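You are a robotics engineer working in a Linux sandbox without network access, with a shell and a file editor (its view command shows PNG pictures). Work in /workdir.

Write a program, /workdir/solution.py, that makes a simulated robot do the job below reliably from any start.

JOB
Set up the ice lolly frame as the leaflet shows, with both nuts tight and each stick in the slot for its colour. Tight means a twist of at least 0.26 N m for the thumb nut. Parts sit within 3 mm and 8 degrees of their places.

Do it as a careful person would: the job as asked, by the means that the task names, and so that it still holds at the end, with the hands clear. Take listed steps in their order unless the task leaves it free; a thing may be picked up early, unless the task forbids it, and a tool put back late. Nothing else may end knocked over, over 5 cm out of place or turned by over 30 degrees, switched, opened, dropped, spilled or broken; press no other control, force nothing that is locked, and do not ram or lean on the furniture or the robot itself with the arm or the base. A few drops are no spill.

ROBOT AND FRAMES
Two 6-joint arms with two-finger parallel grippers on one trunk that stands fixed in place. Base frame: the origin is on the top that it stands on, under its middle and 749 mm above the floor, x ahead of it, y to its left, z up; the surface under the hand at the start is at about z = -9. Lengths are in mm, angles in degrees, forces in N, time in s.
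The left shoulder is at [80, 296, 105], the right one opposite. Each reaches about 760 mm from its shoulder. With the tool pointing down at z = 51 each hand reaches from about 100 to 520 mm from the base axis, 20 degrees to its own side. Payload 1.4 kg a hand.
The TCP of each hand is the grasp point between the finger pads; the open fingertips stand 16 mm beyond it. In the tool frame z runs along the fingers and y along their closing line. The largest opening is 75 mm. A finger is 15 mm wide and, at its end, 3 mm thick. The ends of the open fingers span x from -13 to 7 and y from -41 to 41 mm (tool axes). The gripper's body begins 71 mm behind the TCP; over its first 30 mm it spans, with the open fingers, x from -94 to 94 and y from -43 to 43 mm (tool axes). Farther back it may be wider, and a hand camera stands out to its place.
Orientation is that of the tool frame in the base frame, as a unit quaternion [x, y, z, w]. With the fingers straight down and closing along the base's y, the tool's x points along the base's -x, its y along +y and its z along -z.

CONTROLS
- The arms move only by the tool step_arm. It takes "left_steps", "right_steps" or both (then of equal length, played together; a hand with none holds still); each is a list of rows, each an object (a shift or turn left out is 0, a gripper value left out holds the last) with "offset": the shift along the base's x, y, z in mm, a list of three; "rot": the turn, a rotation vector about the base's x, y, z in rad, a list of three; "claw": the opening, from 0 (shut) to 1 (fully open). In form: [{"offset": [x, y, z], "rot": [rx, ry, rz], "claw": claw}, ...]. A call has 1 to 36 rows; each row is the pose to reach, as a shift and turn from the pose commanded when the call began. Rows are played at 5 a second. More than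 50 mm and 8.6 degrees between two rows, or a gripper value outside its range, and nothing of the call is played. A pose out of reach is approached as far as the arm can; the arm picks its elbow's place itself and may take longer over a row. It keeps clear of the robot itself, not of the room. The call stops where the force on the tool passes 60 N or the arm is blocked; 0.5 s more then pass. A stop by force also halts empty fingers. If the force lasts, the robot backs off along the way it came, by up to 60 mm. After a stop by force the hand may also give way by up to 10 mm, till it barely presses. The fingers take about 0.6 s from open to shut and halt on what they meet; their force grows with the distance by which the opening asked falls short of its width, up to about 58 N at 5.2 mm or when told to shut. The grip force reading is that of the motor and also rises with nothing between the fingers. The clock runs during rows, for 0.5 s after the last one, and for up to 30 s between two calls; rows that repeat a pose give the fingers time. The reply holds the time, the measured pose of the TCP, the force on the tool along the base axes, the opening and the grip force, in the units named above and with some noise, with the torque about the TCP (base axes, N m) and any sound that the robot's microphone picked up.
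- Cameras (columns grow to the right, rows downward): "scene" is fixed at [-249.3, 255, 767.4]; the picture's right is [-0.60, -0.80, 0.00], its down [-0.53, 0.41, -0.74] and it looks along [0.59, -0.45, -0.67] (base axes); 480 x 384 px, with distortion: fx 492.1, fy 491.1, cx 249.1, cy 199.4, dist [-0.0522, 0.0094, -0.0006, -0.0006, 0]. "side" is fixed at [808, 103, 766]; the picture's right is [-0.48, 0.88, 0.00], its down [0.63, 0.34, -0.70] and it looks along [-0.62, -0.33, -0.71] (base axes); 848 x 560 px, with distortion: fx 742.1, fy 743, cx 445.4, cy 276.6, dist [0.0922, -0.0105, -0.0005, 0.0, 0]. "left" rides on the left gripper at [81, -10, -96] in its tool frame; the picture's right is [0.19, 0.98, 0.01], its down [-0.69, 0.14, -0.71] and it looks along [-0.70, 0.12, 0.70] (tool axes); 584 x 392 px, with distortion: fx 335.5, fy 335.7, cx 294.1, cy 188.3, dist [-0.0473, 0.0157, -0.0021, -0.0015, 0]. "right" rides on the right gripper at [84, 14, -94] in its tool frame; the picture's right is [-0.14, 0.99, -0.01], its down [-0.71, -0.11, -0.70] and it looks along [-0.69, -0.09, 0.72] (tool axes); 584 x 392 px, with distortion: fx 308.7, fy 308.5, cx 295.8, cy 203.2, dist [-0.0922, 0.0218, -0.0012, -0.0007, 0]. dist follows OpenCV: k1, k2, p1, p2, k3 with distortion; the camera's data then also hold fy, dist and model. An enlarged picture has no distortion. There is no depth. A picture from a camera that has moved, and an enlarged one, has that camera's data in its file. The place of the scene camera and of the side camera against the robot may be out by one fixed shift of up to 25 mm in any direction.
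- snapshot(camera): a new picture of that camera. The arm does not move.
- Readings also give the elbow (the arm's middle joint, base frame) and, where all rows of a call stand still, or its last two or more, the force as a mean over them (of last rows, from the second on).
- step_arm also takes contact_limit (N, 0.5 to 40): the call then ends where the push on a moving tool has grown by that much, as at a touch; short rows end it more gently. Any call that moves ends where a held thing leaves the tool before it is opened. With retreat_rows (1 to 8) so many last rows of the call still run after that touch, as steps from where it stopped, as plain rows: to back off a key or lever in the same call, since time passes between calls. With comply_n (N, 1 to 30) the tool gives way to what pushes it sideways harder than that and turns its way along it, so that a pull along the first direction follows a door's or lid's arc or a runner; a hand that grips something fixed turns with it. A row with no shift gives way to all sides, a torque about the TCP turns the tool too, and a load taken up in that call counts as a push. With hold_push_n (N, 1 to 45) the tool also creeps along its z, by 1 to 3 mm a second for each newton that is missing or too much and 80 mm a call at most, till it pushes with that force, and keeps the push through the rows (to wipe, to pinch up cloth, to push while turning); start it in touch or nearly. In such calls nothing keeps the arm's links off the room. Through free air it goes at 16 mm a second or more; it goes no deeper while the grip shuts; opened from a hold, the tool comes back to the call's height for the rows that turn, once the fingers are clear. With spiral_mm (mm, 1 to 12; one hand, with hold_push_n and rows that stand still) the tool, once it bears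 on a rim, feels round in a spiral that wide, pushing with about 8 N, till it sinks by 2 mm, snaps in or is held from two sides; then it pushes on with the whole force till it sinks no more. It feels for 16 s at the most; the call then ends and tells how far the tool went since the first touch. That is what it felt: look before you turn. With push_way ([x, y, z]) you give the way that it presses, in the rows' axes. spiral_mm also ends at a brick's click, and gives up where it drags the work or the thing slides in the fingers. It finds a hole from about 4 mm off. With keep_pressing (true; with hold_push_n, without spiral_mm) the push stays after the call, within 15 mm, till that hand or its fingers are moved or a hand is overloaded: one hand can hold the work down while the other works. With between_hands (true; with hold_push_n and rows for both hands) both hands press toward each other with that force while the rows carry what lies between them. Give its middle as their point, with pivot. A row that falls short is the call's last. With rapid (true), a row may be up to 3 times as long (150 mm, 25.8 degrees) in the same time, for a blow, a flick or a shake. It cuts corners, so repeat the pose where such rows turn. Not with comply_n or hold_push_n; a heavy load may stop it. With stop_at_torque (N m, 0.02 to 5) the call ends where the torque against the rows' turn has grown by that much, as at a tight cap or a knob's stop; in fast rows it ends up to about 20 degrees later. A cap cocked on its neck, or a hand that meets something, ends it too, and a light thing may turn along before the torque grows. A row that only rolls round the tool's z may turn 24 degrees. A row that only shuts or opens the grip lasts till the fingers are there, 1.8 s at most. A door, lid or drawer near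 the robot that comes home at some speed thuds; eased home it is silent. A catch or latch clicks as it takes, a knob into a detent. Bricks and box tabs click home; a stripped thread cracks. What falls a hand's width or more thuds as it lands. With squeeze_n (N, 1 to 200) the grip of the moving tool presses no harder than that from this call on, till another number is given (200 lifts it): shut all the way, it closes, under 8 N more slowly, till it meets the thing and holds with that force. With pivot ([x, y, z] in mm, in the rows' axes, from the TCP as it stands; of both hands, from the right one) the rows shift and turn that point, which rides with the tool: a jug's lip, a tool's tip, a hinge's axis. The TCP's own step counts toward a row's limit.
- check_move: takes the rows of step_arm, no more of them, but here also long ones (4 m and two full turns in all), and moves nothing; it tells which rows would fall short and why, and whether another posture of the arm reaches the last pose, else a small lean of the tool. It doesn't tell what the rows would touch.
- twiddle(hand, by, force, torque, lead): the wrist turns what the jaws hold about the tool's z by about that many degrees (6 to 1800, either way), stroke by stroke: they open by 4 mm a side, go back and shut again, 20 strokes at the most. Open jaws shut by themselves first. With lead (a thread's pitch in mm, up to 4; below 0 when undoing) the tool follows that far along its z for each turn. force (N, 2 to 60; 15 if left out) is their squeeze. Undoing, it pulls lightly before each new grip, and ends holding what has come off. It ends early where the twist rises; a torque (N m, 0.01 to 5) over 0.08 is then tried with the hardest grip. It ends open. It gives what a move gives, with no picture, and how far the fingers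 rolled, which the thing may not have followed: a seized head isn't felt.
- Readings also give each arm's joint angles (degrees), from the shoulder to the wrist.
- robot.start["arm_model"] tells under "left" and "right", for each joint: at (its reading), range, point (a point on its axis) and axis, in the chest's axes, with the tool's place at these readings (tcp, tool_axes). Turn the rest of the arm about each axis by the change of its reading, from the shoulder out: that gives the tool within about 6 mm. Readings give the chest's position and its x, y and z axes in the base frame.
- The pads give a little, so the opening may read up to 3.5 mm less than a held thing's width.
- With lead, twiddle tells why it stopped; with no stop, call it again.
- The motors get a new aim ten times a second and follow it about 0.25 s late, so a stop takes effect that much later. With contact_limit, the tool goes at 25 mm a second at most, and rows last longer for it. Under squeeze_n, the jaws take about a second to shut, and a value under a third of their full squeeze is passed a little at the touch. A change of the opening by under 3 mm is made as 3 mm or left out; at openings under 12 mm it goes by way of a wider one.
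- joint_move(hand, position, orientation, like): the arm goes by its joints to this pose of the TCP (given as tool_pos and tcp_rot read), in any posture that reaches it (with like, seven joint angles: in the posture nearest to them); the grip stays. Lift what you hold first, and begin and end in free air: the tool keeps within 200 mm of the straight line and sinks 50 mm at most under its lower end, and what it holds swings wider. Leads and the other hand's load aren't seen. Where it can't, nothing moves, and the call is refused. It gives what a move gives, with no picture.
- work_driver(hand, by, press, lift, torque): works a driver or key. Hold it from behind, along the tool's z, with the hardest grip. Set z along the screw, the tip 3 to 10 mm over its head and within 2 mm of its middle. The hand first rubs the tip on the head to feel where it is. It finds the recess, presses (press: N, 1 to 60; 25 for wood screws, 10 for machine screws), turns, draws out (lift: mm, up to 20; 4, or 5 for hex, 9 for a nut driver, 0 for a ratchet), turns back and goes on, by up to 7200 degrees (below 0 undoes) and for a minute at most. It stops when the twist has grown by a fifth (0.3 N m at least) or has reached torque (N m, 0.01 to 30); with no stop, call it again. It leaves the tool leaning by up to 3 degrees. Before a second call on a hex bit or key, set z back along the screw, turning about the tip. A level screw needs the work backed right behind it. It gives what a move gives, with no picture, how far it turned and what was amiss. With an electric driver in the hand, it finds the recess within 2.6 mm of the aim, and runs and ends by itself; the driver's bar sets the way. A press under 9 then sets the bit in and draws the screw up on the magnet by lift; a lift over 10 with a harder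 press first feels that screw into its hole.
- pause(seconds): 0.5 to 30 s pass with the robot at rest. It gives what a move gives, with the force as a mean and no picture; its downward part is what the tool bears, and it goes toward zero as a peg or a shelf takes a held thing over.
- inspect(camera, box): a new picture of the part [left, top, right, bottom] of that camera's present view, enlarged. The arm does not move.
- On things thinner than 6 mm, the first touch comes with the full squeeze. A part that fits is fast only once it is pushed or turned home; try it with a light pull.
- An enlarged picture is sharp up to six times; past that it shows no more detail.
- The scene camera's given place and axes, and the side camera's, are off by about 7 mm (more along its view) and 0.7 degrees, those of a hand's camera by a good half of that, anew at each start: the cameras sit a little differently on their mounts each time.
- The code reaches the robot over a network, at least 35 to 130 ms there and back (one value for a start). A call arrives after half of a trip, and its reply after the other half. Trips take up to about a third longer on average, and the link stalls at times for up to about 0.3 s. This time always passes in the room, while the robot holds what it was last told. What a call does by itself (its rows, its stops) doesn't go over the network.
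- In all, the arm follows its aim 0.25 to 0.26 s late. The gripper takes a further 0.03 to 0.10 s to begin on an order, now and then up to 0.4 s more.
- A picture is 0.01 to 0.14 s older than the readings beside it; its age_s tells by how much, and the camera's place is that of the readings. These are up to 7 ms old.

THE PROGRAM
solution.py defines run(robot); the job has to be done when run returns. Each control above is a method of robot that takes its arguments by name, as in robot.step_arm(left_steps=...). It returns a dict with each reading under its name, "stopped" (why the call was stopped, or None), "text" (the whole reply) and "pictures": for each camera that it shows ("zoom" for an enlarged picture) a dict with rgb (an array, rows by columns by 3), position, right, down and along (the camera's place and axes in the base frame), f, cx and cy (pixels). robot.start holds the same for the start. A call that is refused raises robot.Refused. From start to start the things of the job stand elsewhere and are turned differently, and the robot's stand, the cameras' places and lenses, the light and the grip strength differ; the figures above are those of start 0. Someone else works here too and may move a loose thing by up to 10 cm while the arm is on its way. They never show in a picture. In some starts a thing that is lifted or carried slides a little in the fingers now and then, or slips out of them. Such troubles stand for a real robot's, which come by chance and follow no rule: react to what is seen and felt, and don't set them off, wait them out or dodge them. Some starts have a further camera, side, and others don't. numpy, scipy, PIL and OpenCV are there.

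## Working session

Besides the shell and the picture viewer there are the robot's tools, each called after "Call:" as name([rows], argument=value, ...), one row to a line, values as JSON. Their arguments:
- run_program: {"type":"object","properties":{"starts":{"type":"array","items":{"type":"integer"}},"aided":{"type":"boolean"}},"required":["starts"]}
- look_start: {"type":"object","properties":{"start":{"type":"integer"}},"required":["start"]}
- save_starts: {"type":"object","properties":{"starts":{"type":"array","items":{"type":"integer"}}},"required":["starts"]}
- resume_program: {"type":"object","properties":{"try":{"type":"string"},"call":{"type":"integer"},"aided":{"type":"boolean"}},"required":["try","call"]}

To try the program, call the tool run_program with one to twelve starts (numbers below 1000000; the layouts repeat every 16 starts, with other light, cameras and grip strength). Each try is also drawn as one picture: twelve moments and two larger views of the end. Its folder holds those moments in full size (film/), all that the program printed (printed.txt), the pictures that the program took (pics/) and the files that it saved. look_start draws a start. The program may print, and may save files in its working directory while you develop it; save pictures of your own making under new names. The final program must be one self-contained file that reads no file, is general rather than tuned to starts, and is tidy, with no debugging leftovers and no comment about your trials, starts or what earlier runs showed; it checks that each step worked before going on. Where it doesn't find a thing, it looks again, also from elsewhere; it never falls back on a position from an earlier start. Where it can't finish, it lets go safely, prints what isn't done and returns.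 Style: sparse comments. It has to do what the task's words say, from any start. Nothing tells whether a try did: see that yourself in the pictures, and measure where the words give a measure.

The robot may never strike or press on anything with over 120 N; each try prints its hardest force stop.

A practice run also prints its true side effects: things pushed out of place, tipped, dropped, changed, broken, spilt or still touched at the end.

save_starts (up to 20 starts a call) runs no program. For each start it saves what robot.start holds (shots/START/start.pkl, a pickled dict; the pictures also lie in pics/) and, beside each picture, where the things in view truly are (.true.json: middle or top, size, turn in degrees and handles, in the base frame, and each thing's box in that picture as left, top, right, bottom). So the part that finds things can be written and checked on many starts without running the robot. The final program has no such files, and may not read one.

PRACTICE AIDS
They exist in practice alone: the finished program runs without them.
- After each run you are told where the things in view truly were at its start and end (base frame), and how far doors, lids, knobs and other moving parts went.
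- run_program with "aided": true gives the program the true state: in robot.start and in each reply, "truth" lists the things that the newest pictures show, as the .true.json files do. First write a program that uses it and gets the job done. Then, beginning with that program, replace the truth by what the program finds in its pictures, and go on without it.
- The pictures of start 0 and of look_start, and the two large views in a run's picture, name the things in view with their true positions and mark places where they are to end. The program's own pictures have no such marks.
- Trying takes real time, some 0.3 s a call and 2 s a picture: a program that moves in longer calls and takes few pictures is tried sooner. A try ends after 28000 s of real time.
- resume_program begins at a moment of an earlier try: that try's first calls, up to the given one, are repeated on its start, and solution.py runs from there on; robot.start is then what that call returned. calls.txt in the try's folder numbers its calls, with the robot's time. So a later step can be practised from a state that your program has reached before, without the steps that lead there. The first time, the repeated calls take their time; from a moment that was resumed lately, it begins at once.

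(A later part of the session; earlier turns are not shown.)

```bash
cd /workdir && cat src/f_hand.py
```

```text
# ---------------------------------------------------------------- handling

DOWN = frame(turn=(0, 180, 0))
TIPS = [(-6, 0, 16), (7, 0, 16)]
# Torque readings in N m, with the wrist's own friction: of a nut that bears on the cover, and the least of a tight one.
STIFF, LEAST_TORQUE = 0.17, 0.38
# Width between the pads, turn of the closing line from the part's y, level that the fingertips stay above, squeeze,
# turns that leave the part the same, tilts of the hand about the closing line, play at the mouth of its seat,
# rounds of trying that seat before the part is gripped anew.
Grip = namedtuple("Grip", "width turn level force turns tilts play rounds")
LEANS = (0, 10, 20, 30, 40, 52, 64, 84, -10, -20, -30, -40, -52, -64, -84)
GRIPS = {
    "rack": Grip(48, 0, -0.3, 200, TWO_WAYS, (0, 10, 20, -10, -20), (0.7, 0.7), 2),
    "cover": Grip(48, 0, -0.3, 200, TWO_WAYS, (0, 10, 20, -10, -20), (0.7, 0.7), 2),
    "mould": Grip(33, 0, 64, 30, ANY_WAY, LEANS, (2, 2), 3),
    "nut": Grip(27, 0, 1.5, 30, ANY_WAY, (0, 10, 20, 30, -10, -20), (0.7, 0.7), 3),
    "stick": Grip(14, 90, 68, 25, TWO_WAYS, LEANS, (1, 3.2), 4),
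}
# The wall between a plate's long edge and its holes, and by how much the fingers can be open wider than that.
WALLS = {"rack": (8.5, 12), "cover": (20.5, 3.4)}


def spans(marks):
    """For each of the turns all round, how far the hand can go on clockwise."""
    return 10 * np.cumprod([np.roll(marks > 0, k) for k in range(23)], 0)[1:].sum(0)


def spiral(n):
    return spin(137 * n - 47)[:2, 0] * n ** 0.5


def directness(a, b):
    """For each pair of tool poses, how little the hand has to turn between them."""
    return (3 + 2 * a[..., :3, 1] @ b[..., :3, 1].T) / 5


class Handler:
    """Picks parts up and sets them down, looking at each stage."""

    def __init__(self, world, mover):
        self.world, self.mover = world, mover
        self.failed, self.misses = [], 0

    def grasps(self, kind, tilt):
        """The tool's poses in the part's frame."""
        grip = GRIPS[kind]
        tool = spin(grip.turn) @ DOWN @ frame(turn=(0, -tilt, 0)) @ up(-3 if kind == "stick" and tilt < 45 else -10)
        return spin(grip.turns) @ up(grip.level * self.world.scale + 1.4 - carry(tool, TIPS)[:, 2].min()) @ tool

    def opening(self, thing):
        return GRIPS[thing.kind].width * self.world.scale + 13

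    def above_table(self, thing, tools):
        """The tool poses, raised a little where a fingertip would touch the table."""
        tips = [corner for side in (-1, 1) for corner in finger_corners(self.opening(thing), side, FINGER[:1])]
        return up(np.clip(1.1 - carry(tools, tips)[..., 2].min(-1), 0, 5 if thing.kind in PLATES else 9)) @ tools

    def rate(self, arm, thing, tools, rise, opening=None):
        """How well the arm can come down to each tool pose from that far above; 0 if it cannot."""
        balls, marks = hand_balls(opening or self.opening(thing), arm.mount[:3, 3]), np.zeros(len(tools))
        able = np.flatnonzero((carry(tools, balls[:, :3])[..., 2] - balls[:, 3]).min(1) > 0.4)
        if len(able):
            q, room = arm.solve(up(np.array([0, 0.25, 1]) * rise)[:, None] @ tools[able])
            marks[able] = 1 - np.exp(-room.min(0) / 5 * (room.min(0) > 0.5))
        if marks.any():
            q = q[:, marks[able] > 0].reshape(-1, 6)
            gap = np.minimum(self.mover.clearance(arm, q, balls, [thing]), self.mover.headroom(arm, q, balls)[1])
            marks[marks > 0] *= 1 - np.exp(-(gap.reshape(3, -1).min(0) - 0.5).clip(0) / 5)
        for failed in self.failed:
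            marks *= 1 - 0.95 * np.exp(-((untwist(inv(failed) @ tools) / 25) ** 2).sum(1))
        return marks

    def plan(self, arm, thing, source, target, rise):
        """The best way of taking a thing from one pose to another: its merit, the grasp, and the tool's last pose."""
        options, ways = [], [(tilt, self.grasps(thing.kind, tilt)) for tilt in GRIPS[thing.kind].tilts]
        if thing.kind == "mould" and lean(target) > 45:
            ways += [(tilt, spin(ANY_WAY) @ up(z) @ frame(turn=(0, side + tilt, 0)) @ up(-9))
                     for z, side, tilt in product((12, 32), (-90, 90), (0, -25, 25, -50, 50))]
        for tilt, grasps in ways:
            tools = self.above_table(thing, source @ grasps)
            picks = self.rate(arm, thing, tools, 45)
            places = self.rate(arm, thing, target @ grasps, rise) if picks.any() else picks
            merits = np.outer(picks, places) * directness(tools, target @ grasps)
            merits *= 1 - abs(tilt) / (40 if thing.kind in PLATES else 130)
            pick, place = np.unravel_index(merits.argmax(), merits.shape)
            options.append((merits.max(), inv(source) @ tools[pick], target @ grasps[place]))
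        return max(options, key=first)

    def pinches(self, thing):
        """Grasps by which a plate can be slid, with their opening: those across it, and those on the wall beside a hole."""
        scale, (wall, play) = self.world.scale, WALLS[thing.kind]
        across = [frame((x * scale, 0, 0)) @ self.grasps(thing.kind, tilt)
                  for x in range(-140, 141, 35) for tilt in range(-45, 31, 15)]
        corner_first = spin(TWO_WAYS) @ DOWN @ frame(turn=(0, -30, 0)) @ frame((-3, 0, -13.7))
        beside = [frame(np.multiply((x, side * (24 - wall / 2), 10), scale)) @ corner_first for x in PLACES for side in (-1, 1)]
        return [(inv(thing.pose) @ self.above_table(thing, thing.pose @ np.vstack(across)), self.opening(thing)),
                (np.vstack(beside), wall * scale + play)]

    def plan_drag(self, arm, thing, grasps, opening, target, rise):
        """The best way of sliding a plate to a handier pose: its merit, the grasp with its opening, and that pose."""
        marks = self.rate(arm, thing, thing.pose @ grasps, 45, opening) * grasps[:, 2, 2] ** 2 * (1 - abs(grasps[:, 0, 3]) / 400)
        best = np.argsort(-marks)[:16]
        options = [(0, None, opening, None)]
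        for x, y, yaw in product((0, -50, 50), (-60, -35, -20, -10, 0, 10, 20, 35, 60), (0, -10, 10)) if marks.any() else ():
            poses = thing.pose @ twist(np.linspace(0, 1, 9)[:, None] * (x, y, 0, 0, 0, yaw))
            gaps = self.mover.gaps(carry(poses, self.mover.skin(thing)), 0, [thing])
            if gaps.min() > min(gaps[0] - 0.3, 6):
                onward = np.minimum(*(self.rate(arm, thing, poses[i] @ grasps[best], 40, opening) for i in (4, 8)))
                merits = marks[best] * onward ** 0.5
                if merits.max() > max(options, key=first)[0]:
                    merit = merits.max() * self.plan(arm, thing, poses[-1], target, rise)[0] * (1 - norm((x, y, 5 * yaw)) / 300)
                    options.append((merit, grasps[best[merits.argmax()]], opening, poses[-1]))
        return max(options, key=first)

    def go(self, arm, tool, width=None):
        q, room = arm.solve(tool)
        if room < 0:
            raise Trouble(f"the {arm.side} arm does not reach")
        self.mover.travel(arm, q, width)

    def go_near(self, arm, tool, shifts, width=None):
        """Goes to a tool pose, drawn back toward the camera's side by the first of the shifts that is within reach."""
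        tools = frame(np.outer(shifts, tool[:3, 0] * (1, 1, 0))) @ tool
        self.go(arm, tools[(arm.solve(tools)[1] > 0.4).argmax()], width)

    def lift(self, arm, height):
        """Raises the hand by that much, or as far as it goes."""
        start = arm.true_chain(arm.aim)[0]
        poses = between(start, up(height) @ start, 7)
        if (able := arm.solve(poses, np.tile(arm.aim, (len(poses), 1)))[1] > 0).any():
            arm.follow(poses[able])

    def sight(self, arm, thing):
        """Takes one more look at a loose part and corrects its place."""
        before, views = thing.pose, [arm.look(self.world.corners(thing))]
        if self.world.level(thing):
            spread = on_table(2.5, 1 if thing.kind in PLATES else 0.01 + 3 * norm(thing.pose[:2, 2]), 0.6)
            quality = self.world.fit(views, thing, spread, frame(self.world.middle(thing)))
        elif thing.kind == "stick" and lean(thing.pose) < 10:
            thing.pose = frame(before[:3, 3], (0, 0, heading(before[:3, 0])))
            if len(self.world.outline(views[0], thing)) < 40:
                return
            quality = self.world.fit(views, thing, (1.5, 1.5, 0.6, 0.5, 0.5, 2), thing.pose @ up(60))
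        else:
            quality = self.world.fit(views, thing, (2.5, 2.5, 1, 1, 1, 3), frame(self.world.middle(thing)))
        note("   sight", thing, quality, untwist(inv(before) @ thing.pose))  #D
        if quality < SEEN or self.world.out_of_step(views[0], thing):
            truth(thing)  #D
            thing.pose = before
            raise Lost(thing)

    def check_hold(self, arm):
        """Measures how the held part lies in the hand: as it was gripped, or else as it has swivelled or slid."""
        thing, before, fits = arm.held, arm.held.seat, []
        pivot = frame((arm.pose @ up(10))[:3, 3], (0, 0, heading(arm.pose[:3, 1]) - 90))
        corners = self.world.corners(thing)
        view = arm.look(np.vstack([corners - 5, corners + 5]))
        # A stick's swivel hardly shows unless its tip is in view.
        blind = thing.kind == "stick" and (norm(self.world.outline(view, thing)[:, :3] - thing.pose[:3, 3], axis=1) < 4).sum() < 6
        cases = [(arm.gripped, 0, (1.2, 0.6, 0.4, 0.7, 3 if thing.kind in PLATES else 0.15, 0.7)),
                 (arm.gripped, 0.03 + 0.06 * blind, (1.2, 0.6, 0.4, 0.7, 4, 0.7)),
                 (before, 0.05 + 0.06 * blind, (0.4, 0.6, 6, 1.5, 12, 2))]
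        for thing.seat, handicap, spread in cases:
            fits.append((self.world.fit([view], thing, spread, pivot) - handicap, thing.seat, handicap))
        quality, thing.seat, slid = max(fits, key=first)
        note("   hold", thing, arm.width, np.array([f[0] for f in fits]), untwist(inv(pivot) @ thing.pose @ inv(arm.pose @ arm.gripped) @ pivot), "SLID" * bool(slid))  #D
        if quality < GLIMPSED:
            thing.seat = before
            raise Lost(thing)
        if slid:
            arm.gripped = thing.seat

    def grip(self, arm, thing, grasp, opening):
        note("pick", thing, arm.side, untwist(thing.pose), "tilt", lean(grasp @ DOWN))  #D
        tool = thing.pose @ grasp
        self.failed.append(tool)
        above = self.world.corners(thing)[:, 2].max() + 3 - carry(tool, TIPS)[:, 2].min()
        self.go(arm, up(max(above + 10, 45 + 30 * min(tool[2, 0], 0))) @ tool, opening)
        for height in (above, 0):
            self.sight(arm, thing)
            tool = up(height) @ self.above_table(thing, thing.pose @ grasp)
            arm.approach(tool)
        self.sight(arm, thing)
        tool, before = self.above_table(thing, thing.pose @ grasp), tool
        if norm((tool - before)[:3, 3]) > 3:
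            raise Trouble(f"the {thing} has shifted")
        arm.settle(tool, TIPS, 0.8, 4, 1.3 if thing.kind in PLATES else 0.4)
        if norm((tool - arm.pose)[:3, 3]) > 3:
            raise Trouble(f"the hand does not get to the {thing}")
        arm.jaws(0, GRIPS[thing.kind].force)
        note("   shut", arm.width, untwist(inv(thing.pose @ grasp) @ arm.pose), feel(arm))  #D
        if arm.width < 0.5 * (opening - 13):
            raise Lost(thing)
        self.failed.pop()
        self.misses = 0
        arm.held, arm.held_width, thing.source = thing, arm.width, thing.pose
        thing.rest_on(arm)
        arm.gripped = thing.seat = frame((0, -carry(thing.seat, grasp[None, :3, 3])[0, 1], 0)) @ thing.seat

    def pick(self, arm, thing, grasp):
        self.grip(arm, thing, grasp, self.opening(thing))
        in_cover = thing.kind == "stick" and abs(thing.pose[2, 3] - STICK_Z) < 10
        self.lift(arm, 75 if in_cover else 45)
        self.check_hold(arm)

    def drag(self, arm, thing, grasp, opening, pose):
        base = thing.base
        self.grip(arm, thing, grasp, opening)
        arm.glide(up(0.7) @ pose @ inv(thing.seat), 4, contact_limit=1.5 * TOUCH)
        note("   dragged", untwist(inv(pose) @ thing.pose), feel(arm))  #D
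        self.let_go(arm, base, opening)
        self.world.level(thing)

    def sight_stand(self, views, seat, yaw=0.02, alone=False):
        stand = self.world.all("stand")[0]
        self.world.level(stand)
        before = stand.pose
        quality = self.world.fit(views, stand, (2, 2, 0.4, 0.02, 0.02, yaw), stand.pose @ seat, alone)
        note("   stand", quality, untwist(inv(before @ seat) @ stand.pose @ seat), stand.sd)  #D
        if quality < GLIMPSED:
            stand.pose = before
            if quality:
                raise Lost(stand)

    def sight_posts(self, arm, hover):
        """Looks at both posts from where the hand is going to hold a plate over them."""
        stand, views = self.world.all("stand")[0], []
        near = np.sign(hover[:3, 0] @ stand.pose[:3, 0])
        for shifts, x in (((110, 95, 125, 80, 0), near * POST_X), ((0,), -near * POST_X)):
            self.go_near(arm, hover, shifts, 62)
            views.append(arm.look(carry(self.world.placing(stand), block(20, 34, 45, POST_TOP, x=x).corners)))
        self.sight_stand(views, up(POST_TOP), 0.3, alone=True)

    def present(self, arm, seat, entry):
        """Brings the held part over its seat, which it enters that far above; returns the seat as it is to be turned."""
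        thing, stand = arm.held, self.world.all("stand")[0]
        seats = seat @ spin(GRIPS[thing.kind].turns)
        tools = stand.pose @ seats @ inv(thing.seat)
        marks = self.rate(arm, thing, tools, entry + 10) * directness(arm.pose, tools)
        if thing.kind == "nut":
            marks *= np.minimum(spans(marks) + 10, 150) ** 2
        if not marks.any():
            raise Trouble(f"the {thing} cannot be set in as it is held")
        seat, hover = seats[marks.argmax()], up(entry + 10) @ tools[marks.argmax()]
        self.go_near(arm, hover, (60 * hover[2, 0] + 10, 10, 0) if thing.kind == "stick" else (0,))
        self.check_hold(arm)
        if thing.kind not in PLATES:
            self.sight_stand([arm.look(carry(stand.pose @ seat, block(35, 35, entry - 15, entry + 15).corners))], seat)
            arm.glide(stand.pose @ seat @ up(entry + 10) @ inv(thing.seat))
        return seat

    def ends(self, thing):
        return np.outer((-1, 1), (POST_X * self.world.scale * (thing.kind in PLATES), 0, 0))

    def enter(self, arm, mouth):
        """Feeds the held part a little way past the pose where it enters; tells whether it went."""
        thing, ends = arm.held, self.ends(arm.held)
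        full = 12 if thing.kind in ("mould", "stick") else 6

        def feed(pose, depth):
            arm.glide(pose @ up(-depth) @ inv(thing.seat), 1.5, contact_limit=TOUCH)
            self.check_hold(arm)
            note("   entered", carry(inv(mouth) @ thing.pose, ends).ravel(), feel(arm))  #D
            return carry(inv(mouth) @ thing.pose, ends)[:, 2] < 0.5 - 0.6 * depth

        arm.glide(mouth @ up(10 if thing.kind == "stick" else 5) @ inv(thing.seat), 4)
        self.check_hold(arm)
        arm.glide(mouth @ up(2) @ inv(thing.seat), 2)
        arm.settle(mouth @ up(2) @ inv(thing.seat), carry(thing.seat, ends), 0.8 * min(GRIPS[thing.kind].play), 5)
        inside = feed(mouth, full)
        if inside.sum() == 1:
            # One post is in: swing the plate about it until the other hole drops over its post.
            end = ends[inside][0]
            hinge = mouth @ frame(carry(inv(mouth) @ thing.pose, [end])[0] * (1, 1, 0))
            for attempt in range(8):
                along, across = spiral(attempt) * (0.55, 0.8)
                swung = hinge @ spin(np.degrees(across / norm(2 * end))) @ frame((along, 0, 0) - end)
                raised = swung @ frame((0, 0, -1.5), (0, 1.4 * np.sign(end[0]), 0)) @ inv(thing.seat)
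                arm.glide(raised, 1)
                arm.settle(raised, carry(thing.seat, [-end]), 0.6, 3)
                if feed(swung, 3).all() and feed(swung, full).all():
                    return True
        return inside.all()

    def lower(self, arm, seat):
        """Lets the entered part down to its seat, wriggling it past what it catches on; tells whether it got there."""
        thing, stand = arm.held, self.world.all("stand")[0]
        if thing.kind in PLATES:
            miss = untwist(inv(stand.pose @ seat) @ thing.pose)
            stand.pose = stand.pose @ seat @ twist(miss * (0.5, 0.5, 0, 0, 0, 0.5)) @ inv(seat)
        home = stand.pose @ seat
        for attempt in range(6):
            arm.glide(home @ up(-0.5) @ inv(thing.seat), 4, contact_limit=TOUCH + attempt)
            note("   down", untwist(inv(home) @ thing.pose), feel(arm))  #D
            if (inv(home) @ thing.pose)[2, 3] < min(1.5 + attempt, 3):
                return True
            self.check_hold(arm)
            caught, phase = carry(inv(home) @ thing.pose, self.ends(thing))[:, 2].max(), np.linspace(0, 1, 18)
            circles = spin(720 * phase + 137 * attempt)[:, :3, 0] * (1 + attempt / 4)
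            rounds = frame(circles) @ spin(0.1 * attempt * np.sin(9 * phase))
            poses = home @ up(np.maximum(caught + 0.5 - 3.5 * phase, 0)) @ rounds @ inv(thing.seat)
            arm.follow(np.vstack([between(arm.pose, poses[0], 8), poses[1:]]), contact_limit=2 * TOUCH)
        return False

    def insert(self, arm, seat, entry):
        """Tries the seat where it was seen, then in a spiral around that."""
        thing, stand = arm.held, self.world.all("stand")[0]
        for attempt in range(6):
            self.misses += attempt > 0
            guess = seat @ frame((*spiral(attempt and self.misses) * GRIPS[thing.kind].play, 0))
            note("  attempt", attempt)  #D
            if self.enter(arm, stand.pose @ guess @ up(entry)) and self.lower(arm, seat if thing.kind == "stick" else guess):
                return
            if thing.kind in PLATES and lean(DOWN @ thing.seat) > 7:
                break
        raise Trouble(f"the {thing} does not go in")

    def let_go(self, arm, base, opening=None):
        thing = arm.release(base)
        arm.jaws(opening or self.opening(thing))
        self.lift(arm, 40)

    def set_down(self, arm, poses):
        """Lays the held part down in the first of the poses that the hand can well reach and get down to."""
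        thing = arm.held
        tools = np.vstack([pose @ spin(GRIPS[thing.kind].turns) for pose in poses]) @ inv(thing.seat)
        marks = self.rate(arm, thing, tools, 45) * directness(arm.pose, tools)
        for tries_left in (2, 1, 0):
            tool = tools[(marks > 0.6 * marks.max()).argmax()]
            self.go(arm, up(45) @ tool)
            with suppress(Blocked):
                arm.approach(up(-0.5) @ tool)
            note("   set down", untwist(thing.pose), feel(arm))  #D
            marks *= norm((tools - tool)[:, :3, 3], axis=1) > 30
            if (short := (arm.pose - tool)[2, 3]) < 12 or not (tries_left and marks.any()):
                break
            self.lift(arm, max(45 - short, 1))
        self.let_go(arm, None)

    def wind(self, arm, centre, angle, **options):
        """Turns the hand clockwise about a post, following its thread; tells whether the torque stopped it."""
        angles = np.linspace(0, angle, int(abs(angle) / 8) + 2)[1:]
        helix = frame(centre) @ up(-angles / 360 * PITCH * self.world.scale) @ spin(-angles) @ frame(-centre)
        return arm.follow(helix @ arm.true_chain(arm.aim)[0], **options)

    def start_thread(self, arm):
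        nut = arm.held
        centre = nut.pose[:3, 3]
        marks = self.rate(arm, nut, frame(centre) @ spin(ANY_WAY) @ frame(-centre) @ arm.pose, 5)
        self.wind(arm, centre, min(spans(marks)[0], 130), stop_at_torque=0.3)

    def stroke(self, arm, nut):
        """The longest clockwise stroke on a nut: its merit, its angle, and its first grasp in the room's axes."""
        options = []
        for tilt in GRIPS["nut"].tilts:
            grasps = up(3) @ self.grasps("nut", tilt)
            angles = spans(self.rate(arm, nut, frame(nut.pose[:3, 3]) @ grasps, 4))
            options.append((angles.max() * (1 - abs(tilt) / 130), angles.max(), grasps[angles.argmax()]))
        return max(options, key=first)

    def run_down(self, arm, centre, angle, near):
        """Turns a free nut on; tells whether it got stiff. A stop on torque springs back, so the last of it goes bit by bit."""
        parts, limit = (angle // 15, 0.3) if near else (1, 0.18)
        return any(self.wind(arm, centre, angle / parts, stop_at_torque=limit) or arm.torque > STIFF for _ in range(parts))

    def watch_stand(self, arm, nut, tool):
        """How far the stand has risen and turned, as seen from the tool pose; the readings of a loaded arm are off."""
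        stand, before, view = nut.base, nut.base.pose, arm.look()
        view.pose = frame((tool - arm.pose)[:3, 3]) @ view.pose
        self.world.fit([view], stand, (2, 2, 2, 0.5, 0.5, 3), frame(nut.pose[:3, 3]))
        seen, stand.pose = stand.pose, before
        return untwist(inv(nut.pose) @ seen @ nut.seat)[[2, 5]]

    def tighten(self, arm, nut, torque, push, room):
        """Turns on in small steps, bearing down so that the stand stays. Returns the torque reached and what gave way."""
        arm.jaws(0)
        stand, axis, start = nut.base, frame(nut.pose[:3, 3]), arm.pose
        readings, means, turned, gave = [0], [0], [0, 0], None

        def turned_by(angle):
            return axis @ spin(-angle) @ inv(axis) @ start

        unloaded = seen = self.watch_stand(arm, nut, start)
        arm.bear_down(start, np.linspace(0, push, 6))
        for angle in np.arange(1.5, room, 1.5):
            expected = np.clip(2 * turned[-1] - turned[-2], 0, angle)
            arm.bear_down(turned_by(expected), [push] * 2, angle - expected)
            turned.append(untwist(start @ inv(arm.pose))[5])
            seen = self.watch_stand(arm, nut, turned_by(turned[-1]))
            rise, yaw = seen - unloaded
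            note("   tighten", angle, push, feel(arm), yaw, (start - arm.pose)[2, 3], rise, turned[-1])  #D
            if rise > 3.3 or (start - arm.pose)[2, 3] > 4 + push / 6 or len(means) - np.argmax(means) > 20:
                gave = arm
                break
            readings.append(arm.torque)
            means.append(max(np.mean(readings[-2:]), arm.torque / 1.25))
            gave = stand if yaw < -1.6 else None
            # The torque also dips where the pads slip over a rib, so only a nut that was never stiff counts as free.
            if gave or means[-1] > torque or angle > 10 and max(readings[-2:]) < 0.14 and max(means) < STIFF:
                break
        arm.bear_down(up(min(unloaded[0] - seen[0], 0)) @ turned_by(turned[-1]), np.linspace(push, 0, 5))
        if seen[1] < -1:
            stand.pose = axis @ spin(seen[1]) @ inv(axis) @ stand.pose
        note("   reached", max(means), "stand" if gave is stand else gave and "pads")  #D
        return max(means), gave

    def back_off(self, arm, nut, angle, turned, span):
        """Undoes the gripped nut by an angle, from where the hand stands in its stroke."""
        centre = nut.pose[:3, 3]
        while angle > 0:
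            part = min(angle, span)
            if part > turned:
                arm.jaws(self.opening(nut))
                self.wind(arm, centre, part - turned)
                arm.jaws(0)
            self.wind(arm, centre, -part)
            angle, turned = angle - part, 0

    def screw(self, arm, nut, torque, short):
        """Runs a nut down, stroke by stroke, till it takes the torque or is only that far short of the cover."""
        _, span, grasp = self.stroke(arm, nut)
        if span < 50:
            raise Trouble("the nut cannot be turned where it stands")

        def turned():
            return (20 - heading((arm.pose @ inv(grasp))[:3, 0])) % 360 - 20

        grasps = spin(-np.arange(0, span, 10)) @ grasp
        best = self.rate(arm, nut, frame(nut.pose[:3, 3]) @ grasps, 25).argmax()
        self.go(arm, frame(nut.pose[:3, 3] + (0, 0, 25)) @ grasps[best], self.opening(nut))
        self.sight_nut(arm, nut, 3)
        arm.approach(frame(nut.pose[:3, 3]) @ grasps[best])
        enough, push = min(torque, LEAST_TORQUE + 0.04), 20 if torque > LEAST_TORQUE else 3
        for _ in range(3600 // (span - 15)):
            self.wind(arm, nut.pose[:3, 3], -turned())
            self.sight_nut(arm, nut, 1.5)
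            centre, gap = nut.pose[:3, 3], nut.seat[2, 3] - COVER_TOP * self.world.scale
            arm.glide(frame(centre) @ grasp)
            arm.jaws(0, 20)
            if arm.width < 0.8 * GRIPS["nut"].width:
                raise Lost(nut.base)
            stiff = nut.stiff or self.run_down(arm, centre, span - 15, gap < 2.2)
            note("   stroke", turned(), gap, stiff, arm.width, feel(arm))  #D
            reached, gave = self.tighten(arm, nut, torque, push, span - turned()) if stiff else (0, None)
            tight, lead = reached > (enough if gave else torque), turned() / 360 * PITCH
            nut.pose, nut.stiff = nut.pose @ up(-lead), gap < 2.2 and (reached > STIFF or bool(gave))
            if gave:
                enough = max(enough - 0.02, min(torque, LEAST_TORQUE))
                push = np.clip(push + (9 if gave is nut.base else -8), 3, 38)
            if jammed := tight and gap > 3.5:
                self.back_off(arm, nut, 200, turned(), span)
            arm.jaws(self.opening(nut))
            if (tight and not jammed) or gap - lead < short:
                self.wind(arm, centre, 10 * best - turned())
                return self.lift(arm, 30)
        raise Trouble("the nut does not get tight")

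    def sight_nut(self, arm, nut, spread):
        """Corrects a nut's height on its post, and the stand's place by it."""
        stand, before = nut.base, nut.pose
        quality = self.world.fit([arm.look(self.world.corners(nut))], nut, on_table(spread, 0.01, 0.7))
        shift = frame((nut.pose - before)[:3, 3] * (1, 1, 0))
        note("   nut", quality, (nut.pose - before)[:3, 3])  #D
        truth(self.world.all("cover")[0])  #D
        if quality < SEEN:
            nut.pose = before
            raise Lost(stand)
        nut.pose = inv(shift) @ nut.pose
        stand.pose = shift @ stand.pose
```

```bash
cd /workdir && cat src/e_survey.py src/d_motion.py
```

```text
# ---------------------------------------------------------------- finding the parts

KIT = [("mould", None, 6), ("nut", None, 2)] + [("stick", colour, 2) for colour in COLOURS]


def on_table(shift, yaw, height=0.01):
    return (*np.broadcast_to(shift, 2), height, 0.01, 0.01, yaw)


def table_grid(centre, radius, step):
    steps = np.arange(-radius, radius + 1, step)
    return np.stack(np.meshgrid(centre[0] + steps, centre[1] + steps, 0), -1)[:, :, 0]


class Survey:
    def __init__(self, world, mover):
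        self.world, self.mover = world, mover

    def forget(self):
        self.world.things, self.world.scale = [], 1.0
        for arm in self.mover.arms:
            arm.errors, arm.calibrated = 0 * SPREAD, False

    def blue_bar(self, view):
        """Pose and length of the longest blue bar on the table."""
        mask = np.uint8((view.paint["blue"] > 0.5) & view.clear)
        bars = [(0, None)]
        for contour in cv2.findContours(mask, cv2.RETR_EXTERNAL, cv2.CHAIN_APPROX_NONE)[0]:
            (x, y), (a, b), angle = cv2.minAreaRect(np.float32(view.on_level(contour[:, 0], 8)[:, :2]))
            if 35 < min(a, b) < 85 and 110 < max(a, b) < 430 and norm(view.pose[:2, 3] - (x, y)) < 420 and len(contour) > 150:
                bars.append((max(a, b), frame((x, y, 0), (0, 0, (angle + 90 * (a < b)) % 180 - 180))))
        return max(bars, key=lambda bar: bar[0])

    def find_rack(self):
        """Scans the table for the rack and starts the calibration of the arm that saw it."""
        for spot in [(x, y) for x in (220, 350) for y in (-190, 190, -20, 20, -430, 430)]:
            arm = min(self.mover.arms, key=lambda a: norm(a.points[0, :2] - spot))
            self.mover.make_way(arm)
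            points = table_grid(spot, 160, 40).reshape(-1, 3) * (0.5, 1, 1) + (spot[0] / 2, 0, 0)
            for _ in range(3):
                view = self.mover.vantage(arm, points, novelty=0.1)
                length, pose = self.blue_bar(view)
                note("blue bar", length)  #D
                if pose is None:
                    break
                points = carry(pose, oblong(0, 0, 210, 45, step=30)[:, :3])
                ends = view.project(carry(pose, [(end * (length / 2 + 10), 0, 8) for end in (-1, 1)]))[0]
                shown = view.inside(ends) & view.at(view.clear, ends)
                if length > 200 and shown.any():
                    self.world.things = [Thing("rack", pose @ frame((shown @ (-1, 1) * (length / 2 - 156), 0, 0)))]
                    calibration = Calibration(self.world, arm, anchored=False)
                    if calibration.add(view) and calibration.add(self.mover.vantage(arm, points)):
                        return calibration
                    self.forget()
        raise Trouble("the rack was not found")

    def study(self, calibration, points, count, novelty=0.5):
        for _ in range(2 * count + 5):
            if calibration.add(self.mover.vantage(calibration.arm, points, novelty=novelty)):
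                count -= 1
            else:
                points = points + 0.3 * (self.world.things[0].pose[:3, 3] - points.mean(0))
            if count == 0:
                return
        raise Trouble(f"the {calibration.arm.side} arm could not be calibrated")

    def find_large(self, calibration, kind, guess):
        world = self.world
        for spread in (30, 30, 60, 60, 100, 100):
            thing = Thing(kind, guess)
            views = sorted(calibration.views, key=lambda view: -len(world.outline(view, thing)))[:5]
            world.fit(views[:3], thing, on_table(spread, 4 + spread / 10))
            world.things.append(thing)
            for least in (0.52, 0.54 if kind == "stand" else 0.7):
                quality = world.fit_around(views, thing, on_table((8, 4), 1.5))
                note("large", kind, quality, untwist(thing.pose))  #D
                if quality < least:
                    break
                calibration.polish()
            else:
                return thing
            world.things.remove(thing)
            calibration.polish()
            self.study(calibration, carry(guess, oblong(0, 20, 150 + spread, 30 + spread, step=30)[:, :3]), 1)
        raise Trouble(f"the {kind} was not found")

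    def find_round(self, views, kind, grid, least):
        """Upright moulds or nuts that are not known yet, best first."""
        world, found = self.world, []
        for spot in world.spots(views, kind, None, grid)[:24]:
            taken = [t for t in world.things + [t for _, t in found] if t.kind in ("mould", "nut")]
            if all(norm(t.pose[:2, 3] - spot[:2]) > 22 for t in taken):
                thing = Thing(kind, frame(spot))
                quality = world.fit(world.best_views(views, thing, 3), thing, on_table(3, 0.01))
                note("round", kind, quality, thing.pose[:2, 3]) if quality > 0.45 else 0  #D
                if quality > least:
                    found.append((quality, thing))
        return [thing for _, thing in sorted(found, key=lambda pair: -pair[0])]

    def find_sticks(self, views, grid):
        """The six sticks in a row, with their holder."""
        world = self.world
        spots = [(colour, spot) for colour in COLOURS for spot in world.spots(views, "stick", colour, grid)[:6]]
        evenly = 34 * world.scale * (np.arange(6) - 2.5)
        for (_, a), (_, b) in combinations(spots, 2):
            colours, places = zip(*(min(spots, key=lambda s: norm(s[1] - place)) for place in np.linspace(a, b, 6)))
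            holder = Thing("holder", frame(np.mean(places, 0), (0, 0, heading(evenly @ places))))
            poses = holder.pose @ frame([(x, 0, 6 * world.scale) for x in evenly], (0, 0, 90))
            if abs(poses[:, :3, 3] - places).max() > 13 or sorted(colours) != sorted(COLOURS * 2):
                continue
            sticks, qualities = [Thing("stick", pose, colour) for pose, colour in zip(poses, colours)], []
            world.things += [holder, *sticks]
            for stick in sticks:
                qualities.append(world.fit(world.best_views(views, stick, 4), stick, (2.5, 2.5, 0.01, 1, 1, 4)))
                note("stick", stick, qualities[-1], untwist(stick.pose))  #D
            if np.mean(qualities) > GLIMPSED:
                feet = np.array([stick.pose[:3, 3] * (1, 1, 0) for stick in sticks])
                holder.pose = frame(feet.mean(0), (0, 0, heading(evenly @ feet)))
                return
            del world.things[-7:]

    def find_small(self, calibration):
        world, stand = self.world, self.world.all("stand")[0]
        grid = table_grid(stand.pose[:3, 3] - (70, 0, 0), 480, 4)
        cells = grid[::10, ::10].reshape(-1, 3)
        along, across, _ = carry(inv(stand.pose), cells).T
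        weights = (np.exp(-((abs(along) - 270) / 130) ** 2) + 0.03) * (across < 160) * (cells[:, 0] > 0)
        cells, weights = cells[weights > 0] + (0, 0, 30), weights[weights > 0]
        for look in range(20):
            view = self.mover.vantage(calibration.arm, cells, weights, novelty=0.25)
            calibration.add(view)
            pixels, depth = view.project(cells)
            weights = weights * np.where(view.inside(pixels, 15) & view.at(view.clear, pixels) & (depth < 520), 0.4, 1)
            if look < 5 or look % 2 == 0:
                continue
            if not world.all("stick"):
                self.find_sticks(calibration.views, grid)
            for kind, _, count in KIT[:2]:
                if missing := count - len(world.all(kind)):
                    world.things += self.find_round(calibration.views, kind, grid, 0.6 - look / 200)[:missing]
            calibration.polish()
            if len(world.all("mould") + world.all("nut") + world.all("stick")) == 14:
                return
        raise Trouble("not all moulds, nuts and sticks were found")

    def explore(self):
        world = self.world
        calibration = self.find_rack()
        rack = world.things[0]
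        self.study(calibration, carry(rack.pose, oblong(0, 0, 190, 45, step=30)[:, :3]), 2, 0.25)
        self.study(calibration, carry(rack.pose, table_grid((0, 100), 150, 30).reshape(-1, 3)), 3)
        leaflet = self.find_large(calibration, "leaflet", rack.pose @ frame((0, 265, 0)))
        stand = self.find_large(calibration, "stand", leaflet.pose @ frame((0, -150, 0)))
        self.find_large(calibration, "cover", leaflet.pose @ frame((0, -55, 0)))
        self.study(calibration, world.corners(stand)[::4], 4, 0.8)
        calibration.arm.calibrated = True
        self.find_small(calibration)
        return calibration.arm

    def calibrate(self, arm):
        """Calibrates the second arm against the things whose places are known."""
        calibration = Calibration(self.world, arm, anchored=True)
        points = np.vstack([self.world.corners(thing)[::8] for thing in calibration.landmarks() if thing.kind != "leaflet"])
        self.study(calibration, self.world.corners(self.world.all("stand")[0])[::4], 3, 0.2)
        self.study(calibration, points, 8, 1.2)
        calibration.polish()
        arm.calibrated = True

    def close_views(self, arm, thing, margin):
        corners, views = self.world.corners(thing), []
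        for _ in range(2):
            self.mover.vantage(arm, corners[::3], novelty=0.5)
            views.append(arm.look(np.vstack([corners - margin, corners + margin])))
        return views

    def measure_stand(self, arm):
        stand, views = self.world.all("stand")[0], []
        self.world.level(stand)
        before = stand.pose  #D
        for x in (-POST_X, POST_X) * 2:
            end = carry(self.world.placing(stand), list(product((0.6 * x, 1.1 * x), (-34, 34), (0, 60, POST_TOP))))
            self.mover.vantage(arm, end)
            views.append(arm.look(end))
        quality = self.world.fit(views, stand, on_table(3, 1.5))
        note("   measured", quality, untwist(inv(before) @ stand.pose), stand.sd)  #D
        if quality < GLIMPSED:
            self.find_again(arm, stand)

    def perches(self):
        """Places above the table where a fallen part may come to lie."""
        stand, holder = self.world.all("stand")[0], self.world.all("holder")[0]
        kinds = {thing.kind for thing in self.world.things if thing.base is stand}
        tops = [COVER_TOP] if "cover" in kinds else [z for kind, z in (("rack", RACK_Z + 10), ("mould", COVER_Z)) if kind in kinds]
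        return np.vstack([carry(self.world.placing(stand), [(x, 0, z) for x in range(-120, 121, 60) for z in (8, *tops)]),
                          carry(self.world.placing(holder), [(x, 0, 36) for x in (-90, -30, 30, 90)])])

    def find_again(self, arm, thing):
        """Looks for a part that was moved or dropped: nearby and as it stood, then farther and lying any way."""
        world, last, views = self.world, thing.pose, []
        centre, rests = world.middle(thing), world.rests(thing.kind)
        anyhow = np.vstack([spin(np.array(turns)) @ rest for rest, (_, turns) in zip(rests, RESTS[thing.kind])])
        as_before = spin(heading(last[:3, 0]))[None] @ rests[0]
        for radius, attitudes, least in ((120, as_before, 0.75), (120, anyhow, 0.7), (240, anyhow, SEEN), (420, anyhow, SEEN)):
            thing.pose = up(-1000)
            places = np.vstack([table_grid(centre, radius, 60).reshape(-1, 3), self.perches()])
            near = (norm(places[:, :2] - centre[:2], axis=1) < radius + 20) & (places[:, 2] >= 0)
            places, weights = places[near & self.in_the_open(places + (-30, 0, 5))], 1.0
            guesses = [last] + [t.source for t in world.all(thing.kind)]
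            for _ in range(2 + radius // 125):
                view = self.mover.vantage(arm, places, weights)
                pixels, depth = view.project(places)
                seen = view.inside(pixels, -20) & (depth < 600)
                views, weights = views + [view], weights * np.where(seen & view.at(view.clear, pixels), 0.3, 1)
                likenesses = world.scan(view, thing, places[seen | (len(attitudes) == 1)], attitudes)
                guesses += [likeness.pose for likeness in likenesses if self.is_new(likeness)][:5]
            found = []
            for thing.pose in guesses:
                quality = world.fit(views[-4:], thing, (4, 4, 3, 2, 2, 4), frame(world.middle(thing)))
                if quality * world.tint(views[-4:], thing) > 0.45 and self.is_new(thing):
                    found.append((quality, thing.pose))
            note("again", thing, radius, len(guesses), [round(float(f[0]), 2) for f in found])  #D
            for _, thing.pose in sorted(found, key=first, reverse=True)[:1 + (len(attitudes) > 1)]:
                close = self.close_views(arm, thing, 10) + views[-2:] * (thing.kind in PLATES)
                quality = world.fit_around(close, thing, (3, 3, 3, 4, 4, 4))
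                if thing.kind in SMALL:
                    quality = world.confirm(close, thing)
                note("   close", quality, untwist(thing.pose))  #D
                truth(thing)  #D
                if quality > least - 0.08 * (thing.kind == "stand") and self.is_new(thing):
                    if world.level(thing):
                        world.fit(close, thing, on_table(2, 1), frame(world.middle(thing)))
                    return
        thing.pose = last
        raise Hopeless(f"the {thing} was not found again")

    def is_seated(self, views, thing, seat, within=3):
        """Tells whether the views show a part in its seat; if so, it counts as part of the stand."""
        stand, swivels = self.world.all("stand")[0], thing.kind == "stick"
        thing.rest_on(None)
        thing.pose = place = stand.pose @ seat
        middle = self.world.middle(thing)
        quality = self.world.fit(views, thing, (1.2, 1.2, 1, 0.7, 0.7, 0.3 + 4 * swivels), frame(middle))
        miss = untwist(frame(-middle) @ thing.pose @ inv(place) @ frame(middle))
        note("   seated", quality, miss)  #D
        truth(thing)  #D
        thing.pose = place @ spin(miss[5] * swivels)
        if seated := quality > SEEN and abs(miss[:3]).max() < within and norm(miss[3:5]) < 8:
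            thing.rest_on(stand)
        return seated

    def find_in_seat(self, arm, thing, seat):
        """Tells whether a part is in its seat, by two views that are each set right by how they show the stand."""
        stand, last = self.world.all("stand")[0], thing.pose
        thing.rest_on(None)
        thing.pose = stand.pose @ seat
        views, known = self.close_views(arm, thing, 25), stand.pose
        for view in views:
            if self.world.fit([view], stand, on_table(2, 0.01, 2)) > SEEN:
                view.pose = known @ inv(stand.pose) @ view.pose
            stand.pose = known
        if not (seated := self.is_seated(views, thing, seat, 4.5)):
            thing.pose = last
        return seated

    def in_the_open(self, points):
        return ~self.world.hidden(np.array([0, points[:, 1].mean(), 400]), points, self.world.all("leaflet"), 0)

    def is_new(self, thing):
        """Tells whether a find lies in the open and is not a part that is known already."""
        middle = self.world.middle(thing)
        others = [self.world.middle(t) for t in self.world.all(thing.kind) if t is not thing]
        return self.in_the_open(middle[None])[0] and all(norm(other - middle) > 14 for other in others)

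    def read_leaflet(self, arm):
        """The sticks' colours from left to right, out of the leaflet's view from above."""
        plan = self.world.all("leaflet")[0].pose @ PLAN_VIEW
        around = carry(plan, oblong(0, 0, 55, 25, step=20)[:, :3])
        patches = carry(plan, [[(x + dx, dy, 0) for dx in (-3, -1, 1, 3) for dy in (-2, -1, 0, 1, 2)] for x in PLAN_SCALE * PLACES])
        for _ in range(5):
            self.mover.vantage(arm, around)
            view = arm.look(around)
            votes = np.array([view.at(view.paint[colour], view.project(patches)[0]).mean(1) for colour in COLOURS])
            order = [COLOURS[i] for i in votes.argmax(0)]
            note("leaflet", order, votes.max(0))  #D
            if sorted(order) == sorted(COLOURS * 2) and (votes.max(0) > np.maximum(0.15, 0.75 * votes.sum(0))).all():
                return order
        raise Trouble("the leaflet could not be read")


# ---------------------------------------------------------------- free motion

TRUNK = [Round(0, 80, 60), Solid([(x + dx, dy, z) for x, z in ((-10, 80), (-110, 500)) for dx in (-35, 35) for dy in (-30, 30)])]
ARM_FOOT = [block(38, 102, 0, 20), Round(20, 150, 48)]
PARKED = np.array([-50.0, -30, 95, 80, 90, 0])


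class Mover:
    """Moves the arms clear of the things, the robot and each other."""

    def __init__(self, world, arms):
        self.world, self.arms = world, arms
        self.postures = world.random.uniform((-115, -45, 35, 25, 35, -112), (115, 55, 150, 85, 145, 112), (9000, 6))
        self.visited, self.blanks = {arm: [arm.q] for arm in arms}, {}

    def skin(self, thing):
        points = np.vstack([part for solid in thing.solids for part in (solid.corners[::2], solid.fixed[::3, :3])])
        return points * self.world.scale

    def balls(self, arm, width):
        balls = hand_balls(width, arm.mount[:3, 3])
        if thing := arm.held:
            balls = np.vstack([balls, np.pad(carry(thing.seat, self.skin(thing)), ((0, 0), (0, 1)))])
        return balls

    def gaps(self, points, radii, ignore):
        """For each set of balls, the least distance to the things and to the robot's fixed parts."""
        radii = np.broadcast_to(radii, points.shape[:-1])
        gaps = np.full(radii.shape, 30.0)
        bodies = [(self.world.placing(t), t.solids) for t in self.world.things if t not in ignore]
        bodies += [(np.eye(4), TRUNK)] + [(frame((*a.points[0, :2], 0)), ARM_FOOT) for a in self.arms]
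        for placing, solids in bodies:
            corners = carry(placing, np.vstack([solid.corners for solid in solids]))
            near = np.maximum(corners.min(0) - points, points - corners.max(0)).max(-1) < radii + 30
            local = carry(inv(placing), points[near])
            gaps[near] = np.minimum(gaps[near], np.min([solid.distance(local) for solid in solids], 0) - radii[near])
        return gaps.min(1)

    def clearance(self, arm, q, balls, ignore=()):
        """For each posture, the least distance from the balls to anything but the table."""
        tools, _, joints = arm.true_chain(q)
        points, radii = carry(tools, balls[:, :3]), balls[:, 3]
        gaps = self.gaps(points, radii, [arm.held, *ignore])
        other = next(a for a in self.arms if a is not arm)
        tool, _, bends = other.true_chain(other.q)
        limbs = [(joints[:, 1:2], joints[:, 2:3], 38), (bends[1], bends[2], 60), (bends[2], bends[3], 70),
                 (bends[3], tool[:3, 3], 110)]
        for a, b, radius in limbs:
            part = np.clip(((points - a) * (b - a)).sum(-1, keepdims=True) / ((b - a) ** 2).sum(-1, keepdims=True), 0, 1)
            gaps = np.minimum(gaps, (norm(points - a - part * (b - a), axis=-1) - radius - radii).min(1))
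        return gaps

    def headroom(self, arm, q, balls):
        """Height of the lowest ball, and the distance kept from the row of leaning leaflets."""
        points = carry(arm.true_chain(q)[0], balls[:, :3])
        leaflets = self.world.all("leaflet")
        local = carry(inv(leaflets[0].pose if leaflets else frame((320, 0, 0), (0, 0, -90))), points)
        beside = np.clip(abs(local[..., 0]) - 300, 0, 80) * bool(leaflets)
        ahead = 0.5 * local[..., 2] - 0.87 * (local[..., 1] + beside)
        return (points[..., 2] - balls[:, 3]).min(-1), (ahead - balls[:, 3]).min(-1)

    def lookouts(self, arm):
        """Postures that are well above everything."""
        height, ahead = self.headroom(arm, self.postures, self.balls(arm, arm.width)[::-3])
        return self.postures[(height > (150 if arm.calibrated else 170)) & (ahead > 20)]

    def route(self, arm, goal, width):
        balls = self.balls(arm, max(arm.width, width or 0))
        ends = np.array([arm.aim, goal])
        gaps, places = self.clearance(arm, ends, balls), arm.chain(ends)[0][:, :3, 3]
        wanted = np.minimum((14, 120, 10), np.min([gaps, *self.headroom(arm, ends, balls)], 1) - 2)

        def free(a, b):
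            path = arm.sweep(a, b, 10, 3)
            away = norm(arm.chain(path)[0][:, None, :3, 3] - places, axis=-1)
            margins = np.array([self.clearance(arm, path, balls), *self.headroom(arm, path, balls)])
            return (margins.min(1) > wanted).all() and (margins[0] > (gaps - 3 + away / 4).min(1).clip(max=4)).all()

        if free(*ends):
            return [goal]
        for spread in (8, 16, 30):
            shifts = spread * self.world.random.normal((0, -1, 0, -1, 0, 0), (0.3, 1, 1, 1, 1, 0.6), (40, 6))
            for shift in shifts[np.argsort(norm(shifts, axis=1))]:
                for stops in (ends.mean(0)[None] + shift, ends + shift):
                    stops = [ends[0], *np.clip(stops, arm.limits[0] + 2, arm.limits[1] - 2), goal]
                    if all(free(a, b) for a, b in zip(stops, stops[1:])):
                        return stops[1:]
        raise Trouble(f"no free way for the {arm.side} arm")

    def travel(self, arm, goal, width=None):
        stops = [arm.aim, *self.route(arm, goal, width)]
        pace = (22, 5.5) if arm.held else (32, 7.5)
        path = np.vstack([arm.aim] + [arm.sweep(a, b, *pace) for a, b in zip(stops, stops[1:])])
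        eased = np.vstack([0.7 * path[0] + 0.3 * path[1], path[1:-1], 0.3 * path[-2] + 0.7 * goal, goal])
        arm.run(eased, width)
        if abs(arm.q - goal).max() > 4:
            note("short", arm.q, goal, arm.reply["text"][:200])  #D
            arm.aim, arm.doubt = arm.q.copy(), 3
            raise Trouble(f"the {arm.side} arm fell short")
        arm.trim()

    def draw_back(self, arm):
        """Lifts the hand and draws it toward its own shoulder."""
        folded = np.array([arm.q[0], -20, 95, 72, 90, arm.q[5]])
        arm.run(arm.sweep(arm.aim, folded, 20), 0)
        self.blanks[arm] = arm.look()

    def park(self, arm):
        if abs(arm.aim - PARKED).max() > 1:
            self.travel(arm, PARKED)

    def make_way(self, arm):
        self.park(next(a for a in self.arms if a is not arm))

    def vantage(self, arm, points, weights=1.0, novelty=0.3):
        """Goes where the camera shows most of the points, from a new side if it can, and looks."""
        postures, blank = self.lookouts(arm), self.blanks[arm]
        some = self.world.random.permutation(len(points))[:150]
        points, weights = points[some], np.broadcast_to(weights, len(points))[some]
        cameras = arm.true_chain(postures)[0] @ arm.eye()
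        local = carry(inv(cameras), points)
        pixels, distance = blank.project(carry(blank.pose, local))[0], norm(local, axis=-1)
        seen = blank.inside(pixels, 12) & blank.at(blank.clear, pixels)
        steep = (cameras[:, None, 2, 3] - points[:, 2]) / distance
        worth = seen * np.minimum(1, 380 / distance) ** 2 * np.minimum(1, steep / 0.65) ** 2
        apart = norm((postures[:, None] - self.visited[arm]) / (40, 30, 30, 20, 25, 60), axis=-1)
        marks = worth @ weights / max((worth @ weights).max(), 1e-6) + novelty * np.minimum(apart.min(1) / 3, 1)
        marks -= abs(postures - arm.q).max(1) / 1500 + (apart.min(1) < 0.3)
        best = postures[np.argsort(-marks)[:60]]
        best = best[self.clearance(arm, best, self.balls(arm, arm.width)) > 25]
        if not len(best):
            raise Trouble(f"the {arm.side} arm has nowhere to look from")
        self.visited[arm].append(best[0])
        self.travel(arm, best[0], None if arm.held else 0)
        return arm.look()
```

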